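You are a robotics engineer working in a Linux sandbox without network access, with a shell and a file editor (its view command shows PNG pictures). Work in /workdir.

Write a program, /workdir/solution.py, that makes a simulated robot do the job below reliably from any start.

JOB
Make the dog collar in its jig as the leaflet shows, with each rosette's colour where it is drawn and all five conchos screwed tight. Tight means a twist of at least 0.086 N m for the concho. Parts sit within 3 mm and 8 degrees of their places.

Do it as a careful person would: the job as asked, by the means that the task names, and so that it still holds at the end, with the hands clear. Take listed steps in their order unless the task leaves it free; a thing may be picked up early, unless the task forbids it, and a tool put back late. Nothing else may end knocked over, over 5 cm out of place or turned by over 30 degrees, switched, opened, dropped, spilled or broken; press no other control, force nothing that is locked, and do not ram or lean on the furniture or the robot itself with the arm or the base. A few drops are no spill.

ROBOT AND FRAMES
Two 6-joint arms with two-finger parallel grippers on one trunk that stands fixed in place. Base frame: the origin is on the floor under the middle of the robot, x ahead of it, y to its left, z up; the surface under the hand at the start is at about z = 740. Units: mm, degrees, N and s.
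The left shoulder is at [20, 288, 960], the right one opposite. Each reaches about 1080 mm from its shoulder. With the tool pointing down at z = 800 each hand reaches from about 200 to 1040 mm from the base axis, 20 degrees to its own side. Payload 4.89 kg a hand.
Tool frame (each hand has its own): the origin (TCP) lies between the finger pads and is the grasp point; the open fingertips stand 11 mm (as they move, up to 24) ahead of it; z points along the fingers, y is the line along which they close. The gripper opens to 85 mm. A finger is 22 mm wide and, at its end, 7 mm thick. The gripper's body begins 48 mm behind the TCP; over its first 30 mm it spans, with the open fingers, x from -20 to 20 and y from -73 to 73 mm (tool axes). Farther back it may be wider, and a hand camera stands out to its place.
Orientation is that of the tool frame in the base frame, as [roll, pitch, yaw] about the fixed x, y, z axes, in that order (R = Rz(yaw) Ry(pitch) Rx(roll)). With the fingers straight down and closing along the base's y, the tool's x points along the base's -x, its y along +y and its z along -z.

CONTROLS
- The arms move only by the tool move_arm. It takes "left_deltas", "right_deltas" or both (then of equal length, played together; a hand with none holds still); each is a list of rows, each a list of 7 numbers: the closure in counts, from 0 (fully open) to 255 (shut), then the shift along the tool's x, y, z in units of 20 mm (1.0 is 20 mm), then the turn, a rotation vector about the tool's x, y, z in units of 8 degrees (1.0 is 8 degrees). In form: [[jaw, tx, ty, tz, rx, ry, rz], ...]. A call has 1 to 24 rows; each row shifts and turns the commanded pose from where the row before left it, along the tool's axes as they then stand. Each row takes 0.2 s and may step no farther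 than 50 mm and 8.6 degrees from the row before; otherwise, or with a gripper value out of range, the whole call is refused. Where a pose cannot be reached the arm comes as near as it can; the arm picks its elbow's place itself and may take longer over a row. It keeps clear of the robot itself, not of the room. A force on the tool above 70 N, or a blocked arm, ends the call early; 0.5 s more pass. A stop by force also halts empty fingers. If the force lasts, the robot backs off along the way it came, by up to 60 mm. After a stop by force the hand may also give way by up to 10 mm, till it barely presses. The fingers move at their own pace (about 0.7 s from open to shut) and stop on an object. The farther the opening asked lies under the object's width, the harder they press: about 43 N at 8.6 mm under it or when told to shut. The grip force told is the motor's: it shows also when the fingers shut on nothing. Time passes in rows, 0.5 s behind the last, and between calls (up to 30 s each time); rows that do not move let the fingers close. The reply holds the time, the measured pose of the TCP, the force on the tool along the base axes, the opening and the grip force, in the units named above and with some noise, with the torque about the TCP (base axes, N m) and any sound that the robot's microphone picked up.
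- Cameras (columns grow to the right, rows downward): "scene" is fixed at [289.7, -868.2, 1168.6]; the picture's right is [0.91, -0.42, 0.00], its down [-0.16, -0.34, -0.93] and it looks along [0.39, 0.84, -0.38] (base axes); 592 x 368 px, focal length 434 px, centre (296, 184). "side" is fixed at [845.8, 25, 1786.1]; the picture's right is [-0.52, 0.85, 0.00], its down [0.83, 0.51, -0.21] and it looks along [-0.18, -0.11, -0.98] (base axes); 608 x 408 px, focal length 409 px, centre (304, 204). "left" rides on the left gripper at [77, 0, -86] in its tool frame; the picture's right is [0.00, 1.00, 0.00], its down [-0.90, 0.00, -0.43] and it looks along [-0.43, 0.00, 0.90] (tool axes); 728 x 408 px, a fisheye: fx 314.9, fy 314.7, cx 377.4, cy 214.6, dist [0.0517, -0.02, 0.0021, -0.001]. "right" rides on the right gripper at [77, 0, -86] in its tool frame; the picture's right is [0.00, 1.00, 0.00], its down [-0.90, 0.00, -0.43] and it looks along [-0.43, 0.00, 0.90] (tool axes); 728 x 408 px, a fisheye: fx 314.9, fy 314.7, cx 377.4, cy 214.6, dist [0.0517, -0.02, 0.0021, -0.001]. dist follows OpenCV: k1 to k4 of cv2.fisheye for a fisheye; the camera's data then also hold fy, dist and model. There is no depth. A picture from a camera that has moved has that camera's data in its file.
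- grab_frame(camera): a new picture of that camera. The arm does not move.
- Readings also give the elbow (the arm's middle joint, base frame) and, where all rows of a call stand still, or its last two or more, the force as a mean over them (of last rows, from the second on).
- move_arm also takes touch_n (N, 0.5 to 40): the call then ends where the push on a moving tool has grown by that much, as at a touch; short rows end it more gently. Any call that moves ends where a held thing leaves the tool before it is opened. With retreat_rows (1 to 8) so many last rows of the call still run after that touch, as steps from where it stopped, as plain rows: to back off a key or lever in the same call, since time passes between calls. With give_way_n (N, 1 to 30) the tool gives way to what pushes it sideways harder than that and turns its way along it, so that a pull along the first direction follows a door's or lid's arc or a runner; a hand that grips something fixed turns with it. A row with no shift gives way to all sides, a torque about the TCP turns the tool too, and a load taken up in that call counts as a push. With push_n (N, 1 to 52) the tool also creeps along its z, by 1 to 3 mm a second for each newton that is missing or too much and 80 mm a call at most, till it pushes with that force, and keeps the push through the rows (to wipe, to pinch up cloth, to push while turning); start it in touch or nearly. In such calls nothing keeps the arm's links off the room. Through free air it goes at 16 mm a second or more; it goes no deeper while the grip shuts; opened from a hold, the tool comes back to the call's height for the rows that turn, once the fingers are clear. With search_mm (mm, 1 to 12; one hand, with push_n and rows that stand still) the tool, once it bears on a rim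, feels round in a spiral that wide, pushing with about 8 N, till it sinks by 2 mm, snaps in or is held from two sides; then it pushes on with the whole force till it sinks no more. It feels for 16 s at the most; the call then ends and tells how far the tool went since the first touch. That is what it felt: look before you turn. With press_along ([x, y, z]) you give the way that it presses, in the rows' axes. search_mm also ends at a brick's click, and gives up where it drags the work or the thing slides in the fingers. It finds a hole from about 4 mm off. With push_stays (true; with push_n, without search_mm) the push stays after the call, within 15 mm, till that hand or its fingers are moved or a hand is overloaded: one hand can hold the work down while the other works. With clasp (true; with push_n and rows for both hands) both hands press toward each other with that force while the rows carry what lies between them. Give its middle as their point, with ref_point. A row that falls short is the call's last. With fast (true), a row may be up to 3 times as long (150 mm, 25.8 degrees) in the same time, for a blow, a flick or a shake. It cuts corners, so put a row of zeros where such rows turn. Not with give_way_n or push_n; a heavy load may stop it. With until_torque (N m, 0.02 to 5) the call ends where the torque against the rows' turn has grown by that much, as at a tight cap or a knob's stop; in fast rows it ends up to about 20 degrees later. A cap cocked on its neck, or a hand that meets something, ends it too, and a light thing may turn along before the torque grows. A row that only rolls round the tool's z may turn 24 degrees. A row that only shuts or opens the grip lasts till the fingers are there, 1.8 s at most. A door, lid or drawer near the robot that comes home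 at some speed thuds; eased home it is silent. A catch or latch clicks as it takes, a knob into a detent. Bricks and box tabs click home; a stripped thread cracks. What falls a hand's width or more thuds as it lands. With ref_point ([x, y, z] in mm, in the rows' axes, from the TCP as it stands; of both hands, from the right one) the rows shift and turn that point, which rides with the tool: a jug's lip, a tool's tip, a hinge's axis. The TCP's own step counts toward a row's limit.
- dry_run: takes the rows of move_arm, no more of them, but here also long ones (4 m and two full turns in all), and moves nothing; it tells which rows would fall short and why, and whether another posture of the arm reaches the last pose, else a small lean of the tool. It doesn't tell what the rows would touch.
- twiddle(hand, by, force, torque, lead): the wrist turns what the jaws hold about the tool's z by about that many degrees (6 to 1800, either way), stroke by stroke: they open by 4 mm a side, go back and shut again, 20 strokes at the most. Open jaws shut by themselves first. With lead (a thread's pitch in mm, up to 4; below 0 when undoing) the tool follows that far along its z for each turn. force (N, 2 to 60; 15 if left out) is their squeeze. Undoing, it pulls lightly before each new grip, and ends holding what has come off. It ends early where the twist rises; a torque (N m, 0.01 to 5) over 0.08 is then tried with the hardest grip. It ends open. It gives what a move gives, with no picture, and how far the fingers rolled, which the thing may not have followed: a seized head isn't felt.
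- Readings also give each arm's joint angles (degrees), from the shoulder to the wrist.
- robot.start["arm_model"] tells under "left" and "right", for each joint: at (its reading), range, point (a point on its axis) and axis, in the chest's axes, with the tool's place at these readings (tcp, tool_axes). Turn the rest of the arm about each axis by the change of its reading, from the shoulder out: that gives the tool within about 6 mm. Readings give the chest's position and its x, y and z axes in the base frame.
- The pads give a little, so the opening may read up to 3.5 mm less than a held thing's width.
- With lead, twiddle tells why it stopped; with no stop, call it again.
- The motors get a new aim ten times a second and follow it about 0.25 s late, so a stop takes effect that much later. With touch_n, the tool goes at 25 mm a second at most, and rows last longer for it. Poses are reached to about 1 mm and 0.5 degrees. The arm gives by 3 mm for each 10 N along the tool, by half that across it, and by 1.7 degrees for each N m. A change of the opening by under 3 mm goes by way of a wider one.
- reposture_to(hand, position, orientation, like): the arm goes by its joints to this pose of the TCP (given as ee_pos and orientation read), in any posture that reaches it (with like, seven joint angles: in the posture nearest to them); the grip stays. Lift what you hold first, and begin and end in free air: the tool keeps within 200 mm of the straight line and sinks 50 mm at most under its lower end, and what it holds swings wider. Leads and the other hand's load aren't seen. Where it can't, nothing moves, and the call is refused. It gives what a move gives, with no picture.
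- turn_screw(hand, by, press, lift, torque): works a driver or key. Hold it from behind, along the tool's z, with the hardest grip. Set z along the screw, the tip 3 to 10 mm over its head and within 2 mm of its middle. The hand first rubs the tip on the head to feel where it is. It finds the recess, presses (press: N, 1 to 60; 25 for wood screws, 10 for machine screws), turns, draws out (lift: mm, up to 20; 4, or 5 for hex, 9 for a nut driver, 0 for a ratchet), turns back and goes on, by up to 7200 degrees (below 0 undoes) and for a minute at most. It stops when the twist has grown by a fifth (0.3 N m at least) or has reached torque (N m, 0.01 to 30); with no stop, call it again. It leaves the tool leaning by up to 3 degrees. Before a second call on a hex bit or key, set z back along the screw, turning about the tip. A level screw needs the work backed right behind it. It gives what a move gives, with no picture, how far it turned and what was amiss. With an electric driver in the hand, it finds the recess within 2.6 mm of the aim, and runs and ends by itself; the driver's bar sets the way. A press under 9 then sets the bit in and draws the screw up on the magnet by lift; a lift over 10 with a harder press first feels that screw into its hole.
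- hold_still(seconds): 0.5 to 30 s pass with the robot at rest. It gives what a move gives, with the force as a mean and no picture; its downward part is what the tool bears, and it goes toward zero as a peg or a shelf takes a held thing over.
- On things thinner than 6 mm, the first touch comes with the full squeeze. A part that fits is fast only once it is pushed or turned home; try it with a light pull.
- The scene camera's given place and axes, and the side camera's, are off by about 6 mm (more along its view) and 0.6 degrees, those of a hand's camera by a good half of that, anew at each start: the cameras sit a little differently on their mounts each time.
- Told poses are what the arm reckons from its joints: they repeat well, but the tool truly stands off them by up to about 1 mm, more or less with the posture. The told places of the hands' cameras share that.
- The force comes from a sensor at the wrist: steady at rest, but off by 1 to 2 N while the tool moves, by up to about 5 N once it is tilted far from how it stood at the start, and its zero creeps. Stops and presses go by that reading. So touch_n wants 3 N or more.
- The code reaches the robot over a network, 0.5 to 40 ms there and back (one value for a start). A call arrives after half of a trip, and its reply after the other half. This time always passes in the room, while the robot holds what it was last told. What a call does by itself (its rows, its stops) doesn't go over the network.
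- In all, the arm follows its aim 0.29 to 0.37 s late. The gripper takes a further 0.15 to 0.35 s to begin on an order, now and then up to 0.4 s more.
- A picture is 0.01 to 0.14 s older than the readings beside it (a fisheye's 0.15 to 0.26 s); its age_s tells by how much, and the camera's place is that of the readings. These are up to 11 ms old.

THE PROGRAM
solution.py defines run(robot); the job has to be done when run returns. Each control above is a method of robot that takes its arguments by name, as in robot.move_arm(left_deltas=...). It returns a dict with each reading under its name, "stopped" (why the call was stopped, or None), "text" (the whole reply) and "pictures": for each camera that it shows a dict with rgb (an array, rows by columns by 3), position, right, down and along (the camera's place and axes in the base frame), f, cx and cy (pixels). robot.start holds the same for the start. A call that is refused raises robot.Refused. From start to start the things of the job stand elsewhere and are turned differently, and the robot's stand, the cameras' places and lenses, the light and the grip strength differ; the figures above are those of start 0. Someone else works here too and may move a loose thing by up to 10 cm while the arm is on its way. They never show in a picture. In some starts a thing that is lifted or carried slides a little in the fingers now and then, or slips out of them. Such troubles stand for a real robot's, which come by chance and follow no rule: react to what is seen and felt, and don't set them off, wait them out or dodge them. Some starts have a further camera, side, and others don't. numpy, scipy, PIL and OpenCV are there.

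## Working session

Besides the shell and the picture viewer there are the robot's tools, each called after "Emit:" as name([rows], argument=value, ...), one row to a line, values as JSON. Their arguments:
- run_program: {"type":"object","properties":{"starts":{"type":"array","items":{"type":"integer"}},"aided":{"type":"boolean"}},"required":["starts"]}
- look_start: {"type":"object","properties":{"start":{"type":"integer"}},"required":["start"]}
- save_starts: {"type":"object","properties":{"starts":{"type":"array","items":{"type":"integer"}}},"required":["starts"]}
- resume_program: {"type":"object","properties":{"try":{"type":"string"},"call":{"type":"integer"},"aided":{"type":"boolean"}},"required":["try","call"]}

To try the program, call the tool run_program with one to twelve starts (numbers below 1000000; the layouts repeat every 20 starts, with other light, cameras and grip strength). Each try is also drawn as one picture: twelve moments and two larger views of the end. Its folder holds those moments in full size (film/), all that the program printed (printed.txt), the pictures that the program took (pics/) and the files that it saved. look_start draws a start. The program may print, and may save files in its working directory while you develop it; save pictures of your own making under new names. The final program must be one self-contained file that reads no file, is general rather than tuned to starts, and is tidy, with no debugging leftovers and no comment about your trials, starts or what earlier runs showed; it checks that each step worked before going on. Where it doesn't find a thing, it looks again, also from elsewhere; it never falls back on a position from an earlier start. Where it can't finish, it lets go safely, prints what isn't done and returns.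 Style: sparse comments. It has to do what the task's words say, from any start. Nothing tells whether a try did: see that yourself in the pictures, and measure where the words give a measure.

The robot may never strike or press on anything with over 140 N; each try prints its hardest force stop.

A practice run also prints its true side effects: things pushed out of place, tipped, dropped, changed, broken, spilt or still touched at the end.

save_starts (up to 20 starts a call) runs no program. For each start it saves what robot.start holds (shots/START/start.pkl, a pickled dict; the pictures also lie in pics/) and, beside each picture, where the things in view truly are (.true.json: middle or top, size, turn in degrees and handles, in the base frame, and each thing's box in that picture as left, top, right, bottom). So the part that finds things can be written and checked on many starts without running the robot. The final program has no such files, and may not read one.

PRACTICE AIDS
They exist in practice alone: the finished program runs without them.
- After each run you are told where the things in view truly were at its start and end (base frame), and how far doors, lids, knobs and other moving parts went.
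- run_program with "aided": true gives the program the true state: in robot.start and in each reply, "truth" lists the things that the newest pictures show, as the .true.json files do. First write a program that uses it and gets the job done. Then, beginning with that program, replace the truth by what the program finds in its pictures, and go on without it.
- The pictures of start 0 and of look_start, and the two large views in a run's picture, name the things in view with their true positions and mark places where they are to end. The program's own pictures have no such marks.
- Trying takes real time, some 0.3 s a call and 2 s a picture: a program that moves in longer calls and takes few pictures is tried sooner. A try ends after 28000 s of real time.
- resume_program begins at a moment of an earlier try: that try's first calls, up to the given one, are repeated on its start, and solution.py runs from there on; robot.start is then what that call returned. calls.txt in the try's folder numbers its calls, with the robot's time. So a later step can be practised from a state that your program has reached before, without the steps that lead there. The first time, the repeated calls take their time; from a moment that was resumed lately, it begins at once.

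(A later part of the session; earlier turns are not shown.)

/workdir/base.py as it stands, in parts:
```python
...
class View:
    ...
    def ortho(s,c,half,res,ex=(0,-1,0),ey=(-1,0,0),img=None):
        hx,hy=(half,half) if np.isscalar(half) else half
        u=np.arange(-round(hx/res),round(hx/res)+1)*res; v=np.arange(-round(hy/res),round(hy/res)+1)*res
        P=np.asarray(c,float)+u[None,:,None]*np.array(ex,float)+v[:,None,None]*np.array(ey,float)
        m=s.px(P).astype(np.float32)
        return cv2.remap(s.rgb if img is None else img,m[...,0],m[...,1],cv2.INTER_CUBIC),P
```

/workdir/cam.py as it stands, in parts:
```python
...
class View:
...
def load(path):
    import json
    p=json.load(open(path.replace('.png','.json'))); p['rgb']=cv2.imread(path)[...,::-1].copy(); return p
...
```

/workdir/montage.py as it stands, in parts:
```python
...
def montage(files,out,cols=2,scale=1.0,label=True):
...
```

```bash
cd /workdir && ls && cat base.py && cat body.py && cat cam.py montage.py
```

```text
base.py
body.py
cal1.py
cam.py
m1.py
montage.py
pics
runs
shots
solution.py
start0
v
import math, pickle, os
import numpy as np, cv2
from scipy.optimize import least_squares
from scipy.spatial.transform import Rotation as Rot
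np.set_printoptions(precision=2,suppress=True,linewidth=200)
UP=np.array([0,0,1.])
FLIP=Rot.from_matrix(np.diag([-1.,1,-1]))
def down(yaw=0.0, lean=0.0):
    return Rot.from_euler('z', yaw, degrees=True) * Rot.from_euler('y', -lean, degrees=True) * FLIP
def yaw_of(R):
    y=R.apply([0,1,0]); return math.degrees(math.atan2(-y[0],y[1]))
def counts(mm):
    return float(np.clip(255*(1-mm/85.0),0,255))
def tip(w):
    return 24+57.15*(math.sqrt(1-(w/114.3-0.1028)**2)-0.9947)

class Arm:
    def __init__(s, robot, side):
        s.r=robot; s.side=side; s.jaw=0; s.take(robot.start); s.sync(); s.fix=np.zeros(6)
        if s.opening<84: s.jaw=255 if s.grip>3 else counts(s.opening)
    def sync(s):
        s.cp,s.cR,s.n=s.p.copy(),s.R,1
    def take(s, rep):
        s.rep=rep
        s.p=np.array(rep[s.side+'_ee_pos'],float)
        s.R=Rot.from_euler('xyz',rep[s.side+'_orientation'],degrees=True)
        s.opening=rep[s.side+'_opening']; s.grip=rep[s.side+'_grip_force']
        s.F=np.array(rep[s.side+'_contact_force']); s.T=np.array(rep[s.side+'_ft_torque'])
        return rep
    def path(s, way, step=45., turn=8.,jaw=None,**kw):
        p,R=s.cp,s.cR; rows=[]
        if jaw is not None: s.jaw=jaw
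        for q,Q in way:
            q=np.array(q,float)
            rv=(R.inv()*Q).as_rotvec(degrees=True)
            n=max(1,math.ceil(np.linalg.norm(q-p)/step-1e-6),math.ceil(np.linalg.norm(rv)/turn-1e-6))
            for k in range(n):
                Rk=R*Rot.from_rotvec(rv*k/n,degrees=True)
                rows.append([float(v) for v in [s.jaw,*(Rk.inv().apply((q-p)/n)/20),*(rv/n/8)]])
            p,R=q,Q
        for i in range(0,len(rows),24):
            s.take(s.r.move_arm(**{s.side+'_deltas':rows[i:i+24]},**kw))
            if s.rep['stopped']: s.sync(); return False
        far=np.linalg.norm(p-s.cp)
        s.cp,s.cR=p,R
        if np.linalg.norm(s.p-p)>3 or 'push_n' in kw: s.sync()
        elif far>20:
            s.n=min(s.n+1,4)
            s.cp=s.cp+(s.p-s.cp)/s.n; s.cR=s.cR*Rot.from_rotvec((s.cR.inv()*s.R).as_rotvec()/s.n)
        return True
    def go(s,p=None,R=None,**kw):
        p=s.cp if p is None else np.array(p,float); R=s.cR if R is None else R
        a,b=yaw_of(s.cR),yaw_of(R)
        if abs(a-b)>150: return s.path([((p+s.cp)/2,down((a+b)/2)),(p,R)],**kw)
        return s.path([(p,R)],**kw)
    def wait(s,t=0.5): s.take(s.r.hold_still(seconds=t))
    def err(s,p,R):
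        return s.p-p,(s.R*R.inv()).as_rotvec(degrees=True)
    def settle(s,p,R,tol=0.25,rtol=0.15,tries=6):
        p=np.array(p,float)
        for k in range(tries):
            off=np.array([3,3,4.])*[(-1)**k,(-1)**(k//2),1]
            s.path([(p+off,R*Rot.from_rotvec([1,1,1.5],degrees=True)),(p,R)])
            s.wait()
            e,r=s.err(p,R)
            print('   settle',e,r)
            if np.hypot(*e[:2])<tol and abs(r[2])<rtol: return True
            s.n=min(s.n+1,3)
            s.cp=s.cp+e/s.n; s.cR=Rot.from_rotvec(r/s.n,degrees=True)*s.cR
        return False
    def look(s,wait=True):
        if wait: s.wait()
        rep=s.r.grab_frame(camera=s.side); s.truth=rep.get("truth",[])
        v=View(rep['pictures'][s.side],s.fix); v.tp,v.tR=s.p,s.R
        return v
    def show(s,tag=''):
        print(tag,s.side,s.p,np.round(s.R.as_euler('xyz',degrees=True),1),'open',s.opening,'grip',s.grip,'F',s.F,'T',s.T,'t',s.rep['clock'],extra(s.rep))
def extra(rep):
    return [l[:260] for l in rep['text'].split('\n') if not l.startswith(('left','right','chest','clock'))]
def hole(v,P,half=9):
    im,G=v.ortho(P,half,0.2)
    r=cv2.GaussianBlur(im[...,0].astype(np.float32),(0,0),1.5)
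    k=np.zeros((61,61),np.float32); yy,xx=np.mgrid[-30:31,-30:31]; d=np.hypot(xx,yy)*.2
    k[d<2.5]=-1/(d<2.5).sum(); ring=(d>3.8)&(d<6); k[ring]=1/ring.sum()
    sc=cv2.filter2D(r,-1,k,borderType=cv2.BORDER_REPLICATE)
    i=np.unravel_index(sc.argmax(),sc.shape); P=G[i]
    for it in range(3):
        im,G=v.ortho(P,6,0.2); r=im[...,0].astype(float)
        out=r[ring]; lo=np.median(r[d<1.5]); hi=np.median(out)
        if hi-lo<50 or np.percentile(out,2)<lo+.55*(hi-lo): return None
        w=np.clip(((hi+lo)/2-r)/(hi-lo)*3+.5,0,1)*(d<4.5)
        P=(G*w[...,None]).sum((0,1))/w.sum()
    return P,2*np.sqrt(w.sum()*.04/np.pi)
def calib(a,C):
    V=[]
    for (dx,dy,dz,yaw,lean) in [(0,0,120,0,0),(0,0,45,90,0),(0,0,45,0,25),(0,0,45,-90,0),(30,0,45,0,-20),(-80,0,45,0,0)]:
        a.go(C+[dx,dy,dz],down(yaw,lean)); V.append(a.look())
    H=np.array([C+[0,y,1.5] for y in(-112,-56,0,56,112)]); fix=np.zeros(6)
    for it in range(2):
        obs=[]
        for i,v in enumerate(V):
            v.set(fix)
            for j in range(5):
                uv=v.px(H[j])
                if not(30<uv[0]<700 and 10<uv[1]<395): continue
                h=hole(v,H[j])
                if h is not None and 4.5<h[1]<7.5: obs.append((i,j,v.px(h[0])))
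        def res(x):
            for v in V: v.set(x[:6])
            Hh=x[6:].reshape(5,3)
            return np.concatenate([V[i].px(Hh[j])-uv for i,j,uv in obs])
        sol=least_squares(res,np.r_[fix,H.ravel()],loss='soft_l1',f_scale=0.5)
        fix=sol.x[:6];H=sol.x[6:].reshape(5,3)
    print('calib',a.side,len(obs),fix,np.sqrt((res(sol.x)**2).mean()),H[2]-C)
    a.fix=fix
    return H
class View:
    def __init__(s,pic,fix=None):
        s.pic=pic; s.rgb=pic['rgb']
        M=np.column_stack([pic['right'],pic['down'],pic['along']])
        s.R0=Rot.from_matrix(M).as_matrix(); s.p0=np.array(pic['position'],float)
        s.f=np.array([pic['f'],pic.get('fy',pic['f'])]); s.c=np.array([pic['cx'],pic['cy']])
        s.k=np.array(pic['dist']) if 'dist' in pic else None
        s.set(np.zeros(6) if fix is None else fix)
    def set(s,fix):
        s.p=s.p0+s.R0@fix[:3]; s.R=s.R0@Rot.from_rotvec(fix[3:],degrees=True).as_matrix(); return s
    def px(s,P):
        q=(np.asarray(P,float)-s.p)@s.R
        r=np.hypot(q[...,0],q[...,1])+1e-9
        if s.k is None: return q[...,:2]/q[...,2:]*s.f+s.c
        t=np.arctan2(r,q[...,2]); t2=t*t
        d=t*(1+t2*(s.k[0]+t2*(s.k[1]+t2*(s.k[2]+t2*s.k[3]))))
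        return q[...,:2]*(d/r)[...,None]*s.f+s.c
    def ray(s,uv):
        m=(np.asarray(uv,float)-s.c)/s.f; d=np.linalg.norm(m,axis=-1)+1e-9; t=d.copy()
        for _ in range(8):
            t2=t*t; t=d/(1+t2*(s.k[0]+t2*(s.k[1]+t2*(s.k[2]+t2*s.k[3]))))
        q=np.concatenate([m*(np.sin(t)/d)[...,None],np.cos(t)[...,None]],-1)
        return q@s.R.T
    def on(s,uv,z):
        d=s.ray(uv); return s.p+d*((z-s.p[2])/d[...,2])[...,None]
    def ortho(s,c,half,res,ex=(0,-1,0),ey=(-1,0,0),img=None):
        hx,hy=(half,half) if np.isscalar(half) else half
        u=np.arange(-round(hx/res),round(hx/res)+1)*res; v=np.arange(-round(hy/res),round(hy/res)+1)*res
        P=np.asarray(c,float)+u[None,:,None]*np.array(ex,float)+v[:,None,None]*np.array(ey,float)
        m=s.px(P).astype(np.float32)
        return cv2.remap(s.rgb if img is None else img,m[...,0],m[...,1],cv2.INTER_CUBIC),P
def truth(a,name,near=None):
    L=[(t['centre'],t['yaw'],t['tilt']) for t in getattr(a,'truth',None) or a.rep.get('truth',[]) if t['name']==name]
    return L if near is None or not L else min(L,key=lambda t:np.linalg.norm(np.array(t[0])-near))
def run(robot):
    A={s:Arm(robot,s) for s in('left','right')}
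    a=A['left']
    C=np.array(truth(a,'face strap')[0][0]); K=truth(a,'concho')
    park={'left':[450,560,1050],'right':[450,-500,1050]}
    log=[]
    def shot(a,tag):
        v=a.look(); log.append((a.side,tag,v.pic,a.fix,a.p,a.R.as_quat(),a.opening)); return v
    A['right'].go(park['right'],down())
    for s,a in A.items():
        sg=1 if s=='left' else -1
        H=calib(a,C); E=H[2]-C-[0,0,0.9]; log.append((s,'cal',H,a.fix))
        a.go(C+[-10,0,50],down()); shot(a,'jig')
        a.go(C+[-10,-150,50],down()); shot(a,'tip')
        a.go(C+[-120,sg*250,200],down(0,-10)); shot(a,'survey')
        a.go(C+[40,sg*250,200],down(0,-10)); shot(a,'survey')
        if s=='left': a.go(C+[0,0,200],down(0,40)); shot(a,'leaflet')
        mine=[k for k in K if (k[0][1]-C[1])*sg>0 or k[2]==180 and s=='left']
        for P,yaw,tilt in mine:
            P=E+P
            y=0 if P[0]<C[0]+60 else -90*sg
            R=down(y)
            a.go(P+[0,0,130],R); a.go(P+[0,0,55],R); shot(a,('concho',P,tilt))
            y=-90*sg if y==0 else -70*sg
            R=down(y)
            a.go(P+[0,0,55]+R.apply([-60,0,0]),R); shot(a,('concho',P,tilt))
            a.go(a.cp+[0,0,80])
            if tilt==180 and s=='left':
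                def tcp(c,R,x,d): return c-R.apply([x,0,24-d])
                a.go(P+[0,0,70],down(0),jaw=counts(32)); a.go(P+[0,0,21.5],step=15); a.go(jaw=255); a.show('grip')
                a.go(P+[0,0,80]); shot(a,'held180')
                S=C+E+[10,190,0]; S[2]=752+E[2]
                a.go(S+[0,0,70],down(-90)); a.go(S+[0,0,30],step=15); a.go(S+[0,0,24],step=1,touch_n=3); a.show('put')
                a.go(jaw=counts(30)); a.go(S+[0,0,60]); shot(a,'put'); print(truth(a,'concho',S))
                c=S+[0,0,6.5]; R=down(-90,35)
                a.go(tcp(c,R,0,0)+[0,0,15],R); a.go(tcp(c,R,0,0)+[0,0,4]); a.go(tcp(c,R,0,0)-[0,0,3],step=1,touch_n=3); a.show('reach'); a.go(a.cp+[0,0,0.5])
                a.go(jaw=255); a.show('grip'); shot(a,'lean')
                rel=a.R.inv().apply(c-a.p); print('rel',rel)
                c2=S+[0,0,10.2]
                a.path([(c2+[0,0,10]-down(-90,l).apply(rel),down(-90,l)) for l in np.linspace(35,-55,13)]); a.show('turned')
                a.go(a.cp-[0,0,7]); a.go(a.cp-[0,0,6],step=0.5,touch_n=3); a.show('stood'); print('c',a.p+a.R.apply(rel)-S); shot(a,'stood'); print(truth(a,'concho',S))
                a.go(jaw=counts(28)); a.go(a.cp+[0,0,20],step=10); a.go(S+[0,0,60],down(-90,0)); shot(a,'stand'); print(truth(a,'concho',S))
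                a.go(S+[0,-60,60]); shot(a,'stand')
                a.go(S+[0,0,60],down(0)); shot(a,'stand')
                a.go(S+[0,0,60],down(-90))
                R=down(-90,0); a.go(tcp(c2,R,0,5),R,step=10); a.go(jaw=255); a.show('grip')
                rel=a.R.inv().apply(c2-a.p)
                a.path([(c2+[0,0,10]-down(-90,l).apply(rel),down(-90,l)) for l in np.linspace(0,-50,8)]); a.show('turned')
                a.go(a.cp-[0,0,5]); a.go(a.cp-[0,0,9],step=1,touch_n=3); a.show('down'); print('c',a.p+a.R.apply(rel)-S)
                a.go(jaw=counts(30)); a.go(a.cp+[0,0,20],step=10); a.go(S+[0,0,60],down(-90,0)); shot(a,'done'); print(truth(a,'concho',S))
                a.go(a.cp+[0,0,80],jaw=0)
        a.go(park[s],down())
    pickle.dump((C,K,log),open('log.pkl','wb'))
import numpy as np, cv2
from scipy.spatial.transform import Rotation as Rot
class View:
    def __init__(s,pic,fix=None):
        s.pic=pic; s.rgb=pic['rgb']
        M=np.column_stack([pic['right'],pic['down'],pic['along']])
        s.R0=Rot.from_matrix(M).as_matrix(); s.p0=np.array(pic['position'],float)
        s.f=np.array([pic['f'],pic.get('fy',pic['f'])]); s.c=np.array([pic['cx'],pic['cy']])
        s.k=np.array(pic['dist']) if 'dist' in pic else None
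        s.set(np.zeros(6) if fix is None else fix)
    def set(s,fix):
        s.p=s.p0+s.R0@fix[:3]; s.R=s.R0@Rot.from_rotvec(fix[3:],degrees=True).as_matrix(); return s
    def px(s,P):
        q=(np.asarray(P,float)-s.p)@s.R
        r=np.hypot(q[...,0],q[...,1])+1e-9
        if s.k is None: return q[...,:2]/q[...,2:]*s.f+s.c
        t=np.arctan2(r,q[...,2]); t2=t*t
        d=t*(1+t2*(s.k[0]+t2*(s.k[1]+t2*(s.k[2]+t2*s.k[3]))))
        return q[...,:2]*(d/r)[...,None]*s.f+s.c
    def ray(s,uv):
        m=(np.asarray(uv,float)-s.c)/s.f; d=np.linalg.norm(m,axis=-1)+1e-9; t=d.copy()
        for _ in range(8):
            t2=t*t; t=d/(1+t2*(s.k[0]+t2*(s.k[1]+t2*(s.k[2]+t2*s.k[3]))))
        q=np.concatenate([m*(np.sin(t)/d)[...,None],np.cos(t)[...,None]],-1)
        return q@s.R.T
    def on(s,uv,z):
        d=s.ray(uv); return s.p+d*((z-s.p[2])/d[...,2])[...,None]
    def ortho(s,c,half,res,ex=(0,-1,0),ey=(-1,0,0),img=None):
        hx,hy=(half,half) if np.isscalar(half) else half
        u=np.arange(-round(hx/res),round(hx/res)+1)*res; v=np.arange(-round(hy/res),round(hy/res)+1)*res
        P=np.asarray(c,float)+u[None,:,None]*np.array(ex,float)+v[:,None,None]*np.array(ey,float)
        m=s.px(P).astype(np.float32)
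        return cv2.remap(s.rgb if img is None else img,m[...,0],m[...,1],cv2.INTER_CUBIC),P
def load(path):
    import json
    p=json.load(open(path.replace('.png','.json'))); p['rgb']=cv2.imread(path)[...,::-1].copy(); return p
def save(path,rgb): cv2.imwrite(path,np.ascontiguousarray(rgb[...,::-1]))
import sys,cv2,numpy as np
def montage(files,out,cols=2,scale=1.0,label=True):
    ims=[]
    for f in files:
        im=cv2.imread(f) if isinstance(f,str) else f
        if im is None: im=np.zeros((100,100,3),np.uint8)
        im=cv2.resize(im,None,fx=scale,fy=scale,interpolation=cv2.INTER_CUBIC if scale>1 else cv2.INTER_AREA)
        if label and isinstance(f,str): cv2.putText(im,'/'.join(f.split('/')[-3:]),(5,14),0,0.45,(0,255,255),1)
        ims.append(im)
    h=max(i.shape[0] for i in ims);w=max(i.shape[1] for i in ims)
    rows=(len(ims)+cols-1)//cols
    M=np.zeros((rows*h,cols*w,3),np.uint8)
    for k,i in enumerate(ims): M[k//cols*h:k//cols*h+i.shape[0],k%cols*w:k%cols*w+i.shape[1]]=i
    cv2.imwrite(out,M)
if __name__=='__main__':
    montage(sys.argv[4:],sys.argv[1],int(sys.argv[2]),float(sys.argv[3]))
```

```bash
cd /workdir && ls runs runs/010_start0 runs/010_start0/pics shots/0 shots/0/pics v | head -150; cat shots/0/pics/*scene.true.json | head -c 5000
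```

```text
runs:
002_start0
003_start0
003_start10
003_start3
004_start0
005_start0
006_start0
007_start0
008_start0
009_start0
010_start0
010_start10
010_start14
010_start18
010_start2
010_start4
010_start5
010_start9

runs/010_start0:
calls.txt
film
film.png
log.pkl
pics
printed.txt
solution.py

runs/010_start0/pics:
000_left.json
000_left.png
000_right.json
000_right.png
000_scene.json
000_scene.png
000_side.json
000_side.png
005_left.json
005_left.png
008_left.json
008_left.png
012_left.json
012_left.png
016_left.json
016_left.png
019_left.json
019_left.png
023_left.json
023_left.png
026_left.json
026_left.png
030_left.json
030_left.png
033_left.json
033_left.png
037_left.json
037_left.png
040_left.json
040_left.png
045_left.json
045_left.png
048_left.json
048_left.png
054_left.json
054_left.png
058_left.json
058_left.png
066_left.json
066_left.png
075_left.json
075_left.png
083_left.json
083_left.png
089_left.json
089_left.png
095_left.json
095_left.png
099_left.json
099_left.png
103_left.json
103_left.png
116_left.json
116_left.png
122_left.json
122_left.png
125_left.json
125_left.png
132_right.json
132_right.png
135_right.json
135_right.png
139_right.json
139_right.png
142_right.json
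142_right.png
146_right.json
146_right.png
149_right.json
149_right.png
152_right.json
152_right.png
156_right.json
156_right.png
159_right.json
159_right.png
162_right.json
162_right.png
167_right.json
167_right.png
170_right.json
170_right.png
176_right.json
176_right.png
179_right.json
179_right.png

shots/0:
pics
start.pkl

shots/0/pics:
000_left.json
000_left.png
000_left.true.json
000_right.json
000_right.png
000_right.true.json
000_scene.json
000_scene.png
000_scene.true.json
000_side.json
000_side.png
000_side.true.json

v:
a.png
b.png
{"time_s": 0.0, "things": [{"name": "face strap", "centre": [720.0, -45.0, 764.0], "size": [290.0, 28.0, 4.0], "yaw": -90.0, "tilt": 0, "foot_top_z": [762.0, 765.0], "box": [282, 166, 351, 215]}, {"name": "inlay strip", "centre": [780.0, -45.0, 763.0], "size": [276.0, 15.0, 2.0], "yaw": -90.0, "tilt": 0, "foot_top_z": [762.0, 764.0], "box": [306, 165, 370, 207]}, {"name": "large rosette", "centre": [750.0, 285.0, 763.0], "size": [40.0, 40.0, 4.0], "yaw": -90.0, "tilt": 0, "foot_top_z": [761.0, 764.0], "box": [264, 144, 278, 149]}, {"name": "large rosette", "centre": [675.0, -305.0, 763.0], "size": [40.0, 40.0, 4.0], "yaw": -90.0, "tilt": 0, "foot_top_z": [761.0, 764.0], "box": [346, 238, 368, 251]}, {"name": "large rosette", "centre": [605.0, 285.0, 763.0], "size": [40.0, 40.0, 4.0], "yaw": -90.0, "tilt": 0, "foot_top_z": [761.0, 764.0], "box": [217, 151, 231, 156]}, {"name": "large rosette", "centre": [675.0, -375.0, 763.0], "size": [40.0, 40.0, 4.0], "yaw": -90.0, "tilt": 0, "foot_top_z": [761.0, 764.0], "box": [368, 256, 392, 271]}, {"name": "large rosette", "centre": [675.0, 215.0, 763.0], "size": [40.0, 40.0, 4.0], "yaw": -90.0, "tilt": 0, "foot_top_z": [761.0, 764.0], "box": [249, 155, 263, 160]}, {"name": "small rosette", "centre":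 [605.0, -305.0, 762.0], "size": [30.0, 30.0, 3.0], "yaw": -90.0, "tilt": 0, "foot_top_z": [761.0, 764.0], "box": [314, 248, 332, 258]}, {"name": "small rosette", "centre": [605.0, 215.0, 762.0], "size": [30.0, 30.0, 3.0], "yaw": -90.0, "tilt": 0, "foot_top_z": [761.0, 764.0], "box": [226, 159, 237, 164]}, {"name": "small rosette", "centre": [750.0, -375.0, 762.0], "size": [30.0, 30.0, 3.0], "yaw": -90.0, "tilt": 0, "foot_top_z": [761.0, 764.0], "box": [407, 248, 424, 259]}, {"name": "small rosette", "centre": [675.0, 285.0, 762.0], "size": [30.0, 30.0, 3.0], "yaw": -90.0, "tilt": 0, "foot_top_z": [761.0, 764.0], "box": [242, 148, 252, 152]}, {"name": "small rosette", "centre": [605.0, -375.0, 762.0], "size": [30.0, 30.0, 3.0], "yaw": -90.0, "tilt": 0, "foot_top_z": [761.0, 764.0], "box": [335, 268, 353, 280]}, {"name": "concho", "centre": [837.0, 43.0, 745.0], "size": [22.0, 22.0, 10.0], "yaw": 65.0, "tilt": 0, "foot_top_z": [740.0, 749.0], "box": [332, 172, 341, 178]}, {"name": "concho", "centre": [845.0, -52.0, 745.0], "size": [22.0, 22.0, 10.0], "yaw": -22.0, "tilt": 180, "foot_top_z": [740.0, 749.0], "box": [354, 184, 363, 190]}, {"name": "concho", "centre": [808.0, 260.0, 757.0], "size": [22.0, 22.0, 10.0], "yaw": 165.0, "tilt": 0, "foot_top_z": [752.0, 761.0], "box": [288, 146, 296, 151]}, {"name": "concho", "centre": [902.0, -242.0, 745.0], "size": [22.0, 22.0, 10.0], "yaw": 18.0, "tilt": 0, "foot_top_z": [740.0, 749.0], "box": [425, 211, 435, 218]}]}
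```

View /workdir/start0/pics/000_side.png

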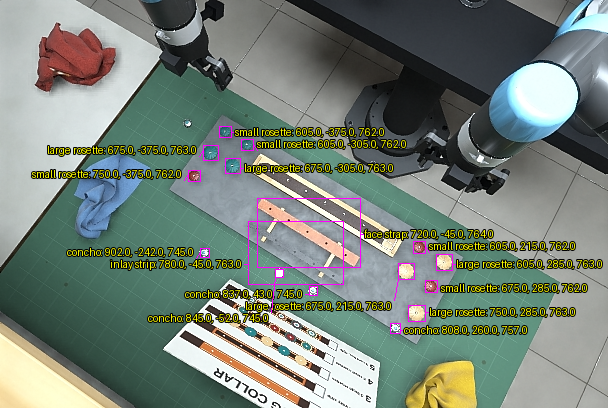

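```bash
cd /workdir && cat > lg.py <<'E'
import pickle,glob,numpy as np,cv2
from cam import *
from montage import montage
L={s:pickle.load(open(f'runs/010_start{s}/log.pkl','rb')) for s in (0,2,4,5,9,10,14,18)}
def views(s,pred):
    out=[]
    for e in L[s][2]:
        if e[1]=='cal' or not pred(e[1]): continue
        v=View(e[2],e[3]); v.side=e[0]; v.tag=e[1]; v.tp=e[4]; v.tR=Rot.from_quat(e[5]); v.op=e[6]; out.append(v)
    return out
def H(s,side): return [e[2] for e in L[s][2] if e[1]=='cal' and e[0]==side][0]
def M(ims,cols,scale=1,out='v/a.png'): montage([np.ascontiguousarray(i[...,::-1]) for i in ims],out,cols,scale)
E
python3 -c "
from lg import *
M([v.rgb for s in (0,4) for v in views(s,lambda t:t=='survey')],2,1)
M([v.rgb for s in (0,4,5,9,14,18) for v in views(s,lambda t:t=='leaflet')],2,1,'v/b.png')
"
```

```text
(no output)
```

View /workdir/v/a.png

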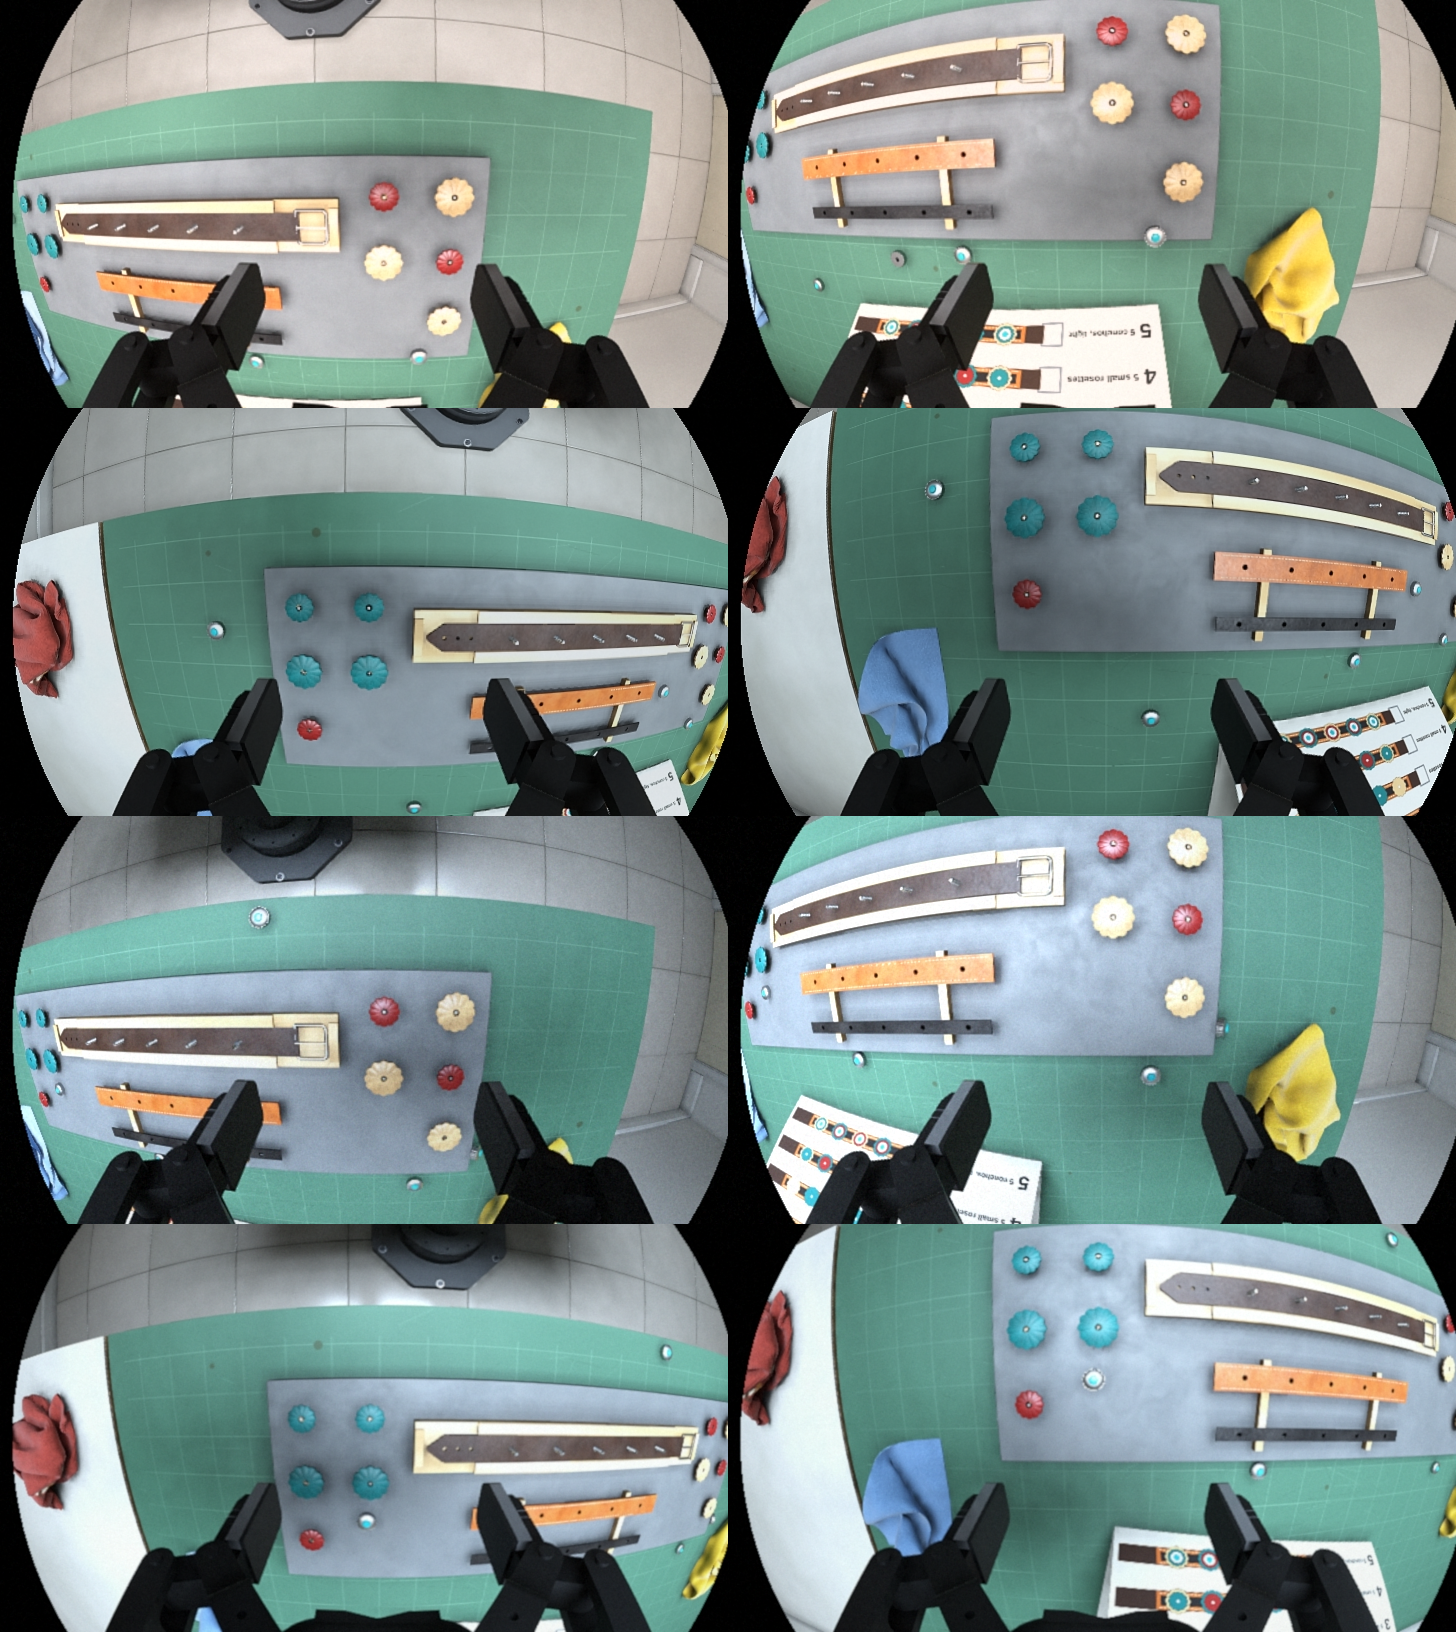

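View /workdir/v/b.png

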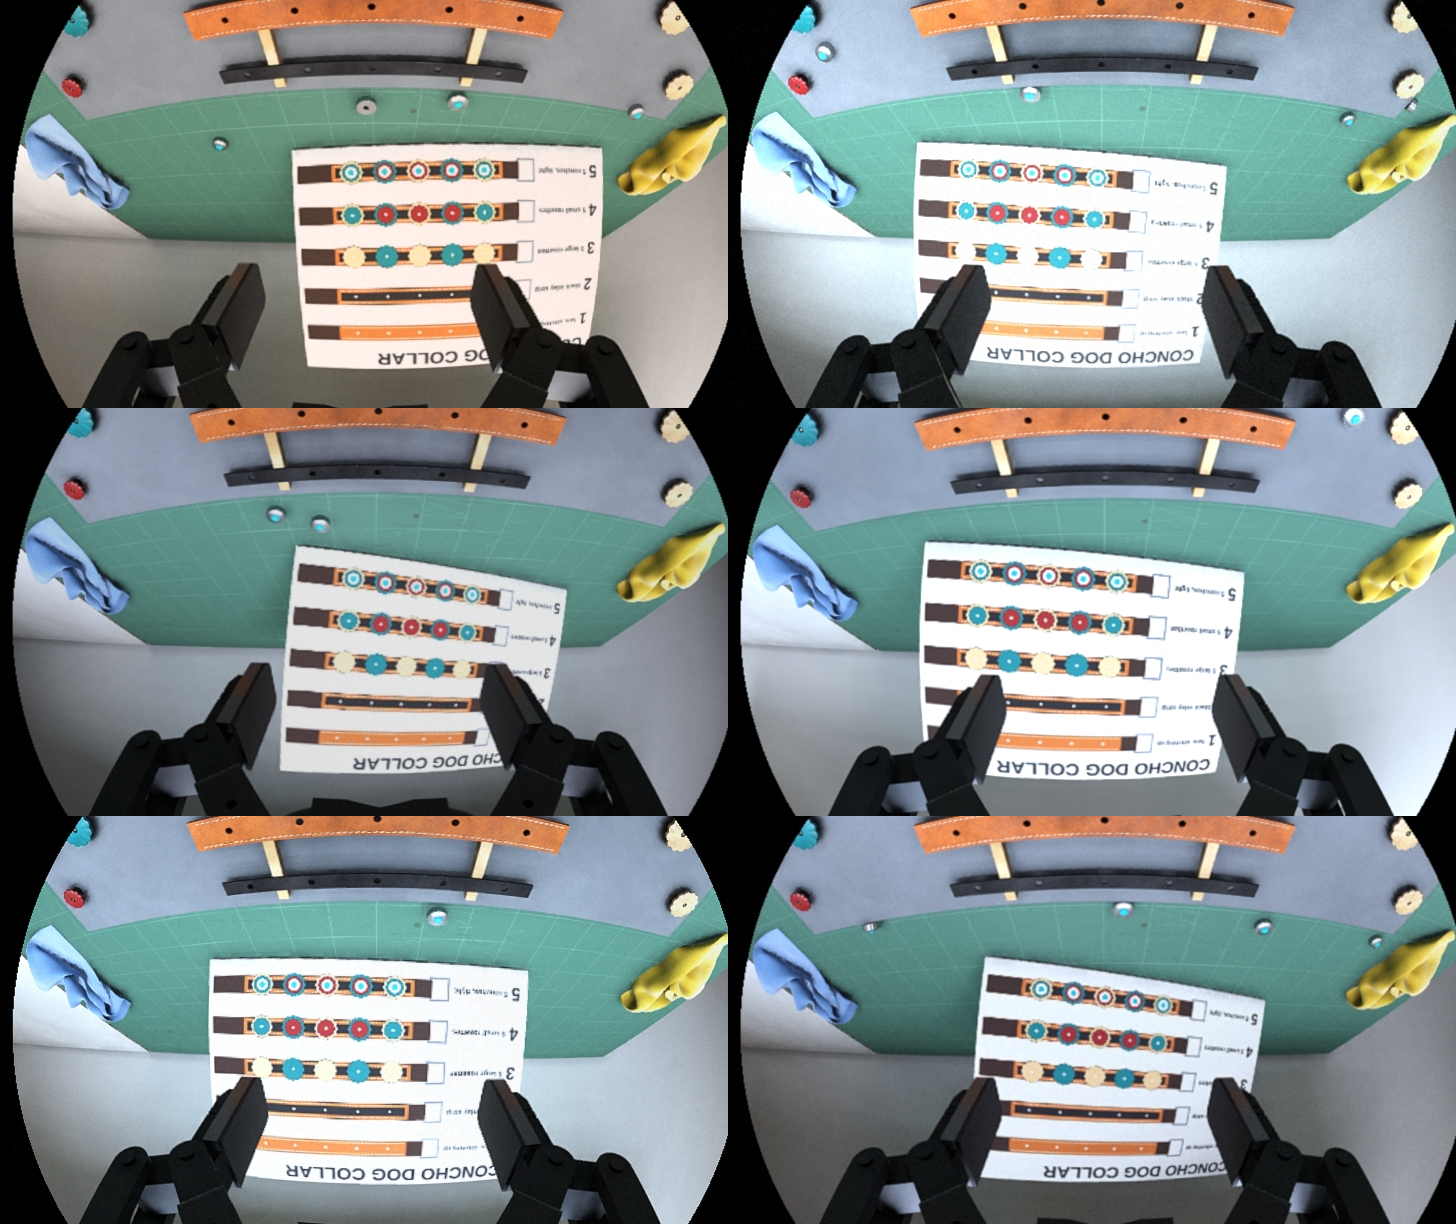

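```bash
cd /workdir && python3 -c "
from lg import *
ims=[]
for s in L:
    for v in views(s,lambda t:isinstance(t,tuple)):
        im,G=v.ortho(v.tag[1]+[0,0,2],22,0.25); im=im.copy(); cv2.putText(im,f'{s} {v.tag[2]}',(2,12),0,.4,(255,255,0)); ims.append(im)
print(len(ims))
M(ims,8,1)
M([v.rgb for s in (0,) for v in views(s,lambda t:t in('held180','put','lean','stood','stand','done'))],2,1,'v/b.png')
"
```

```text
64
```

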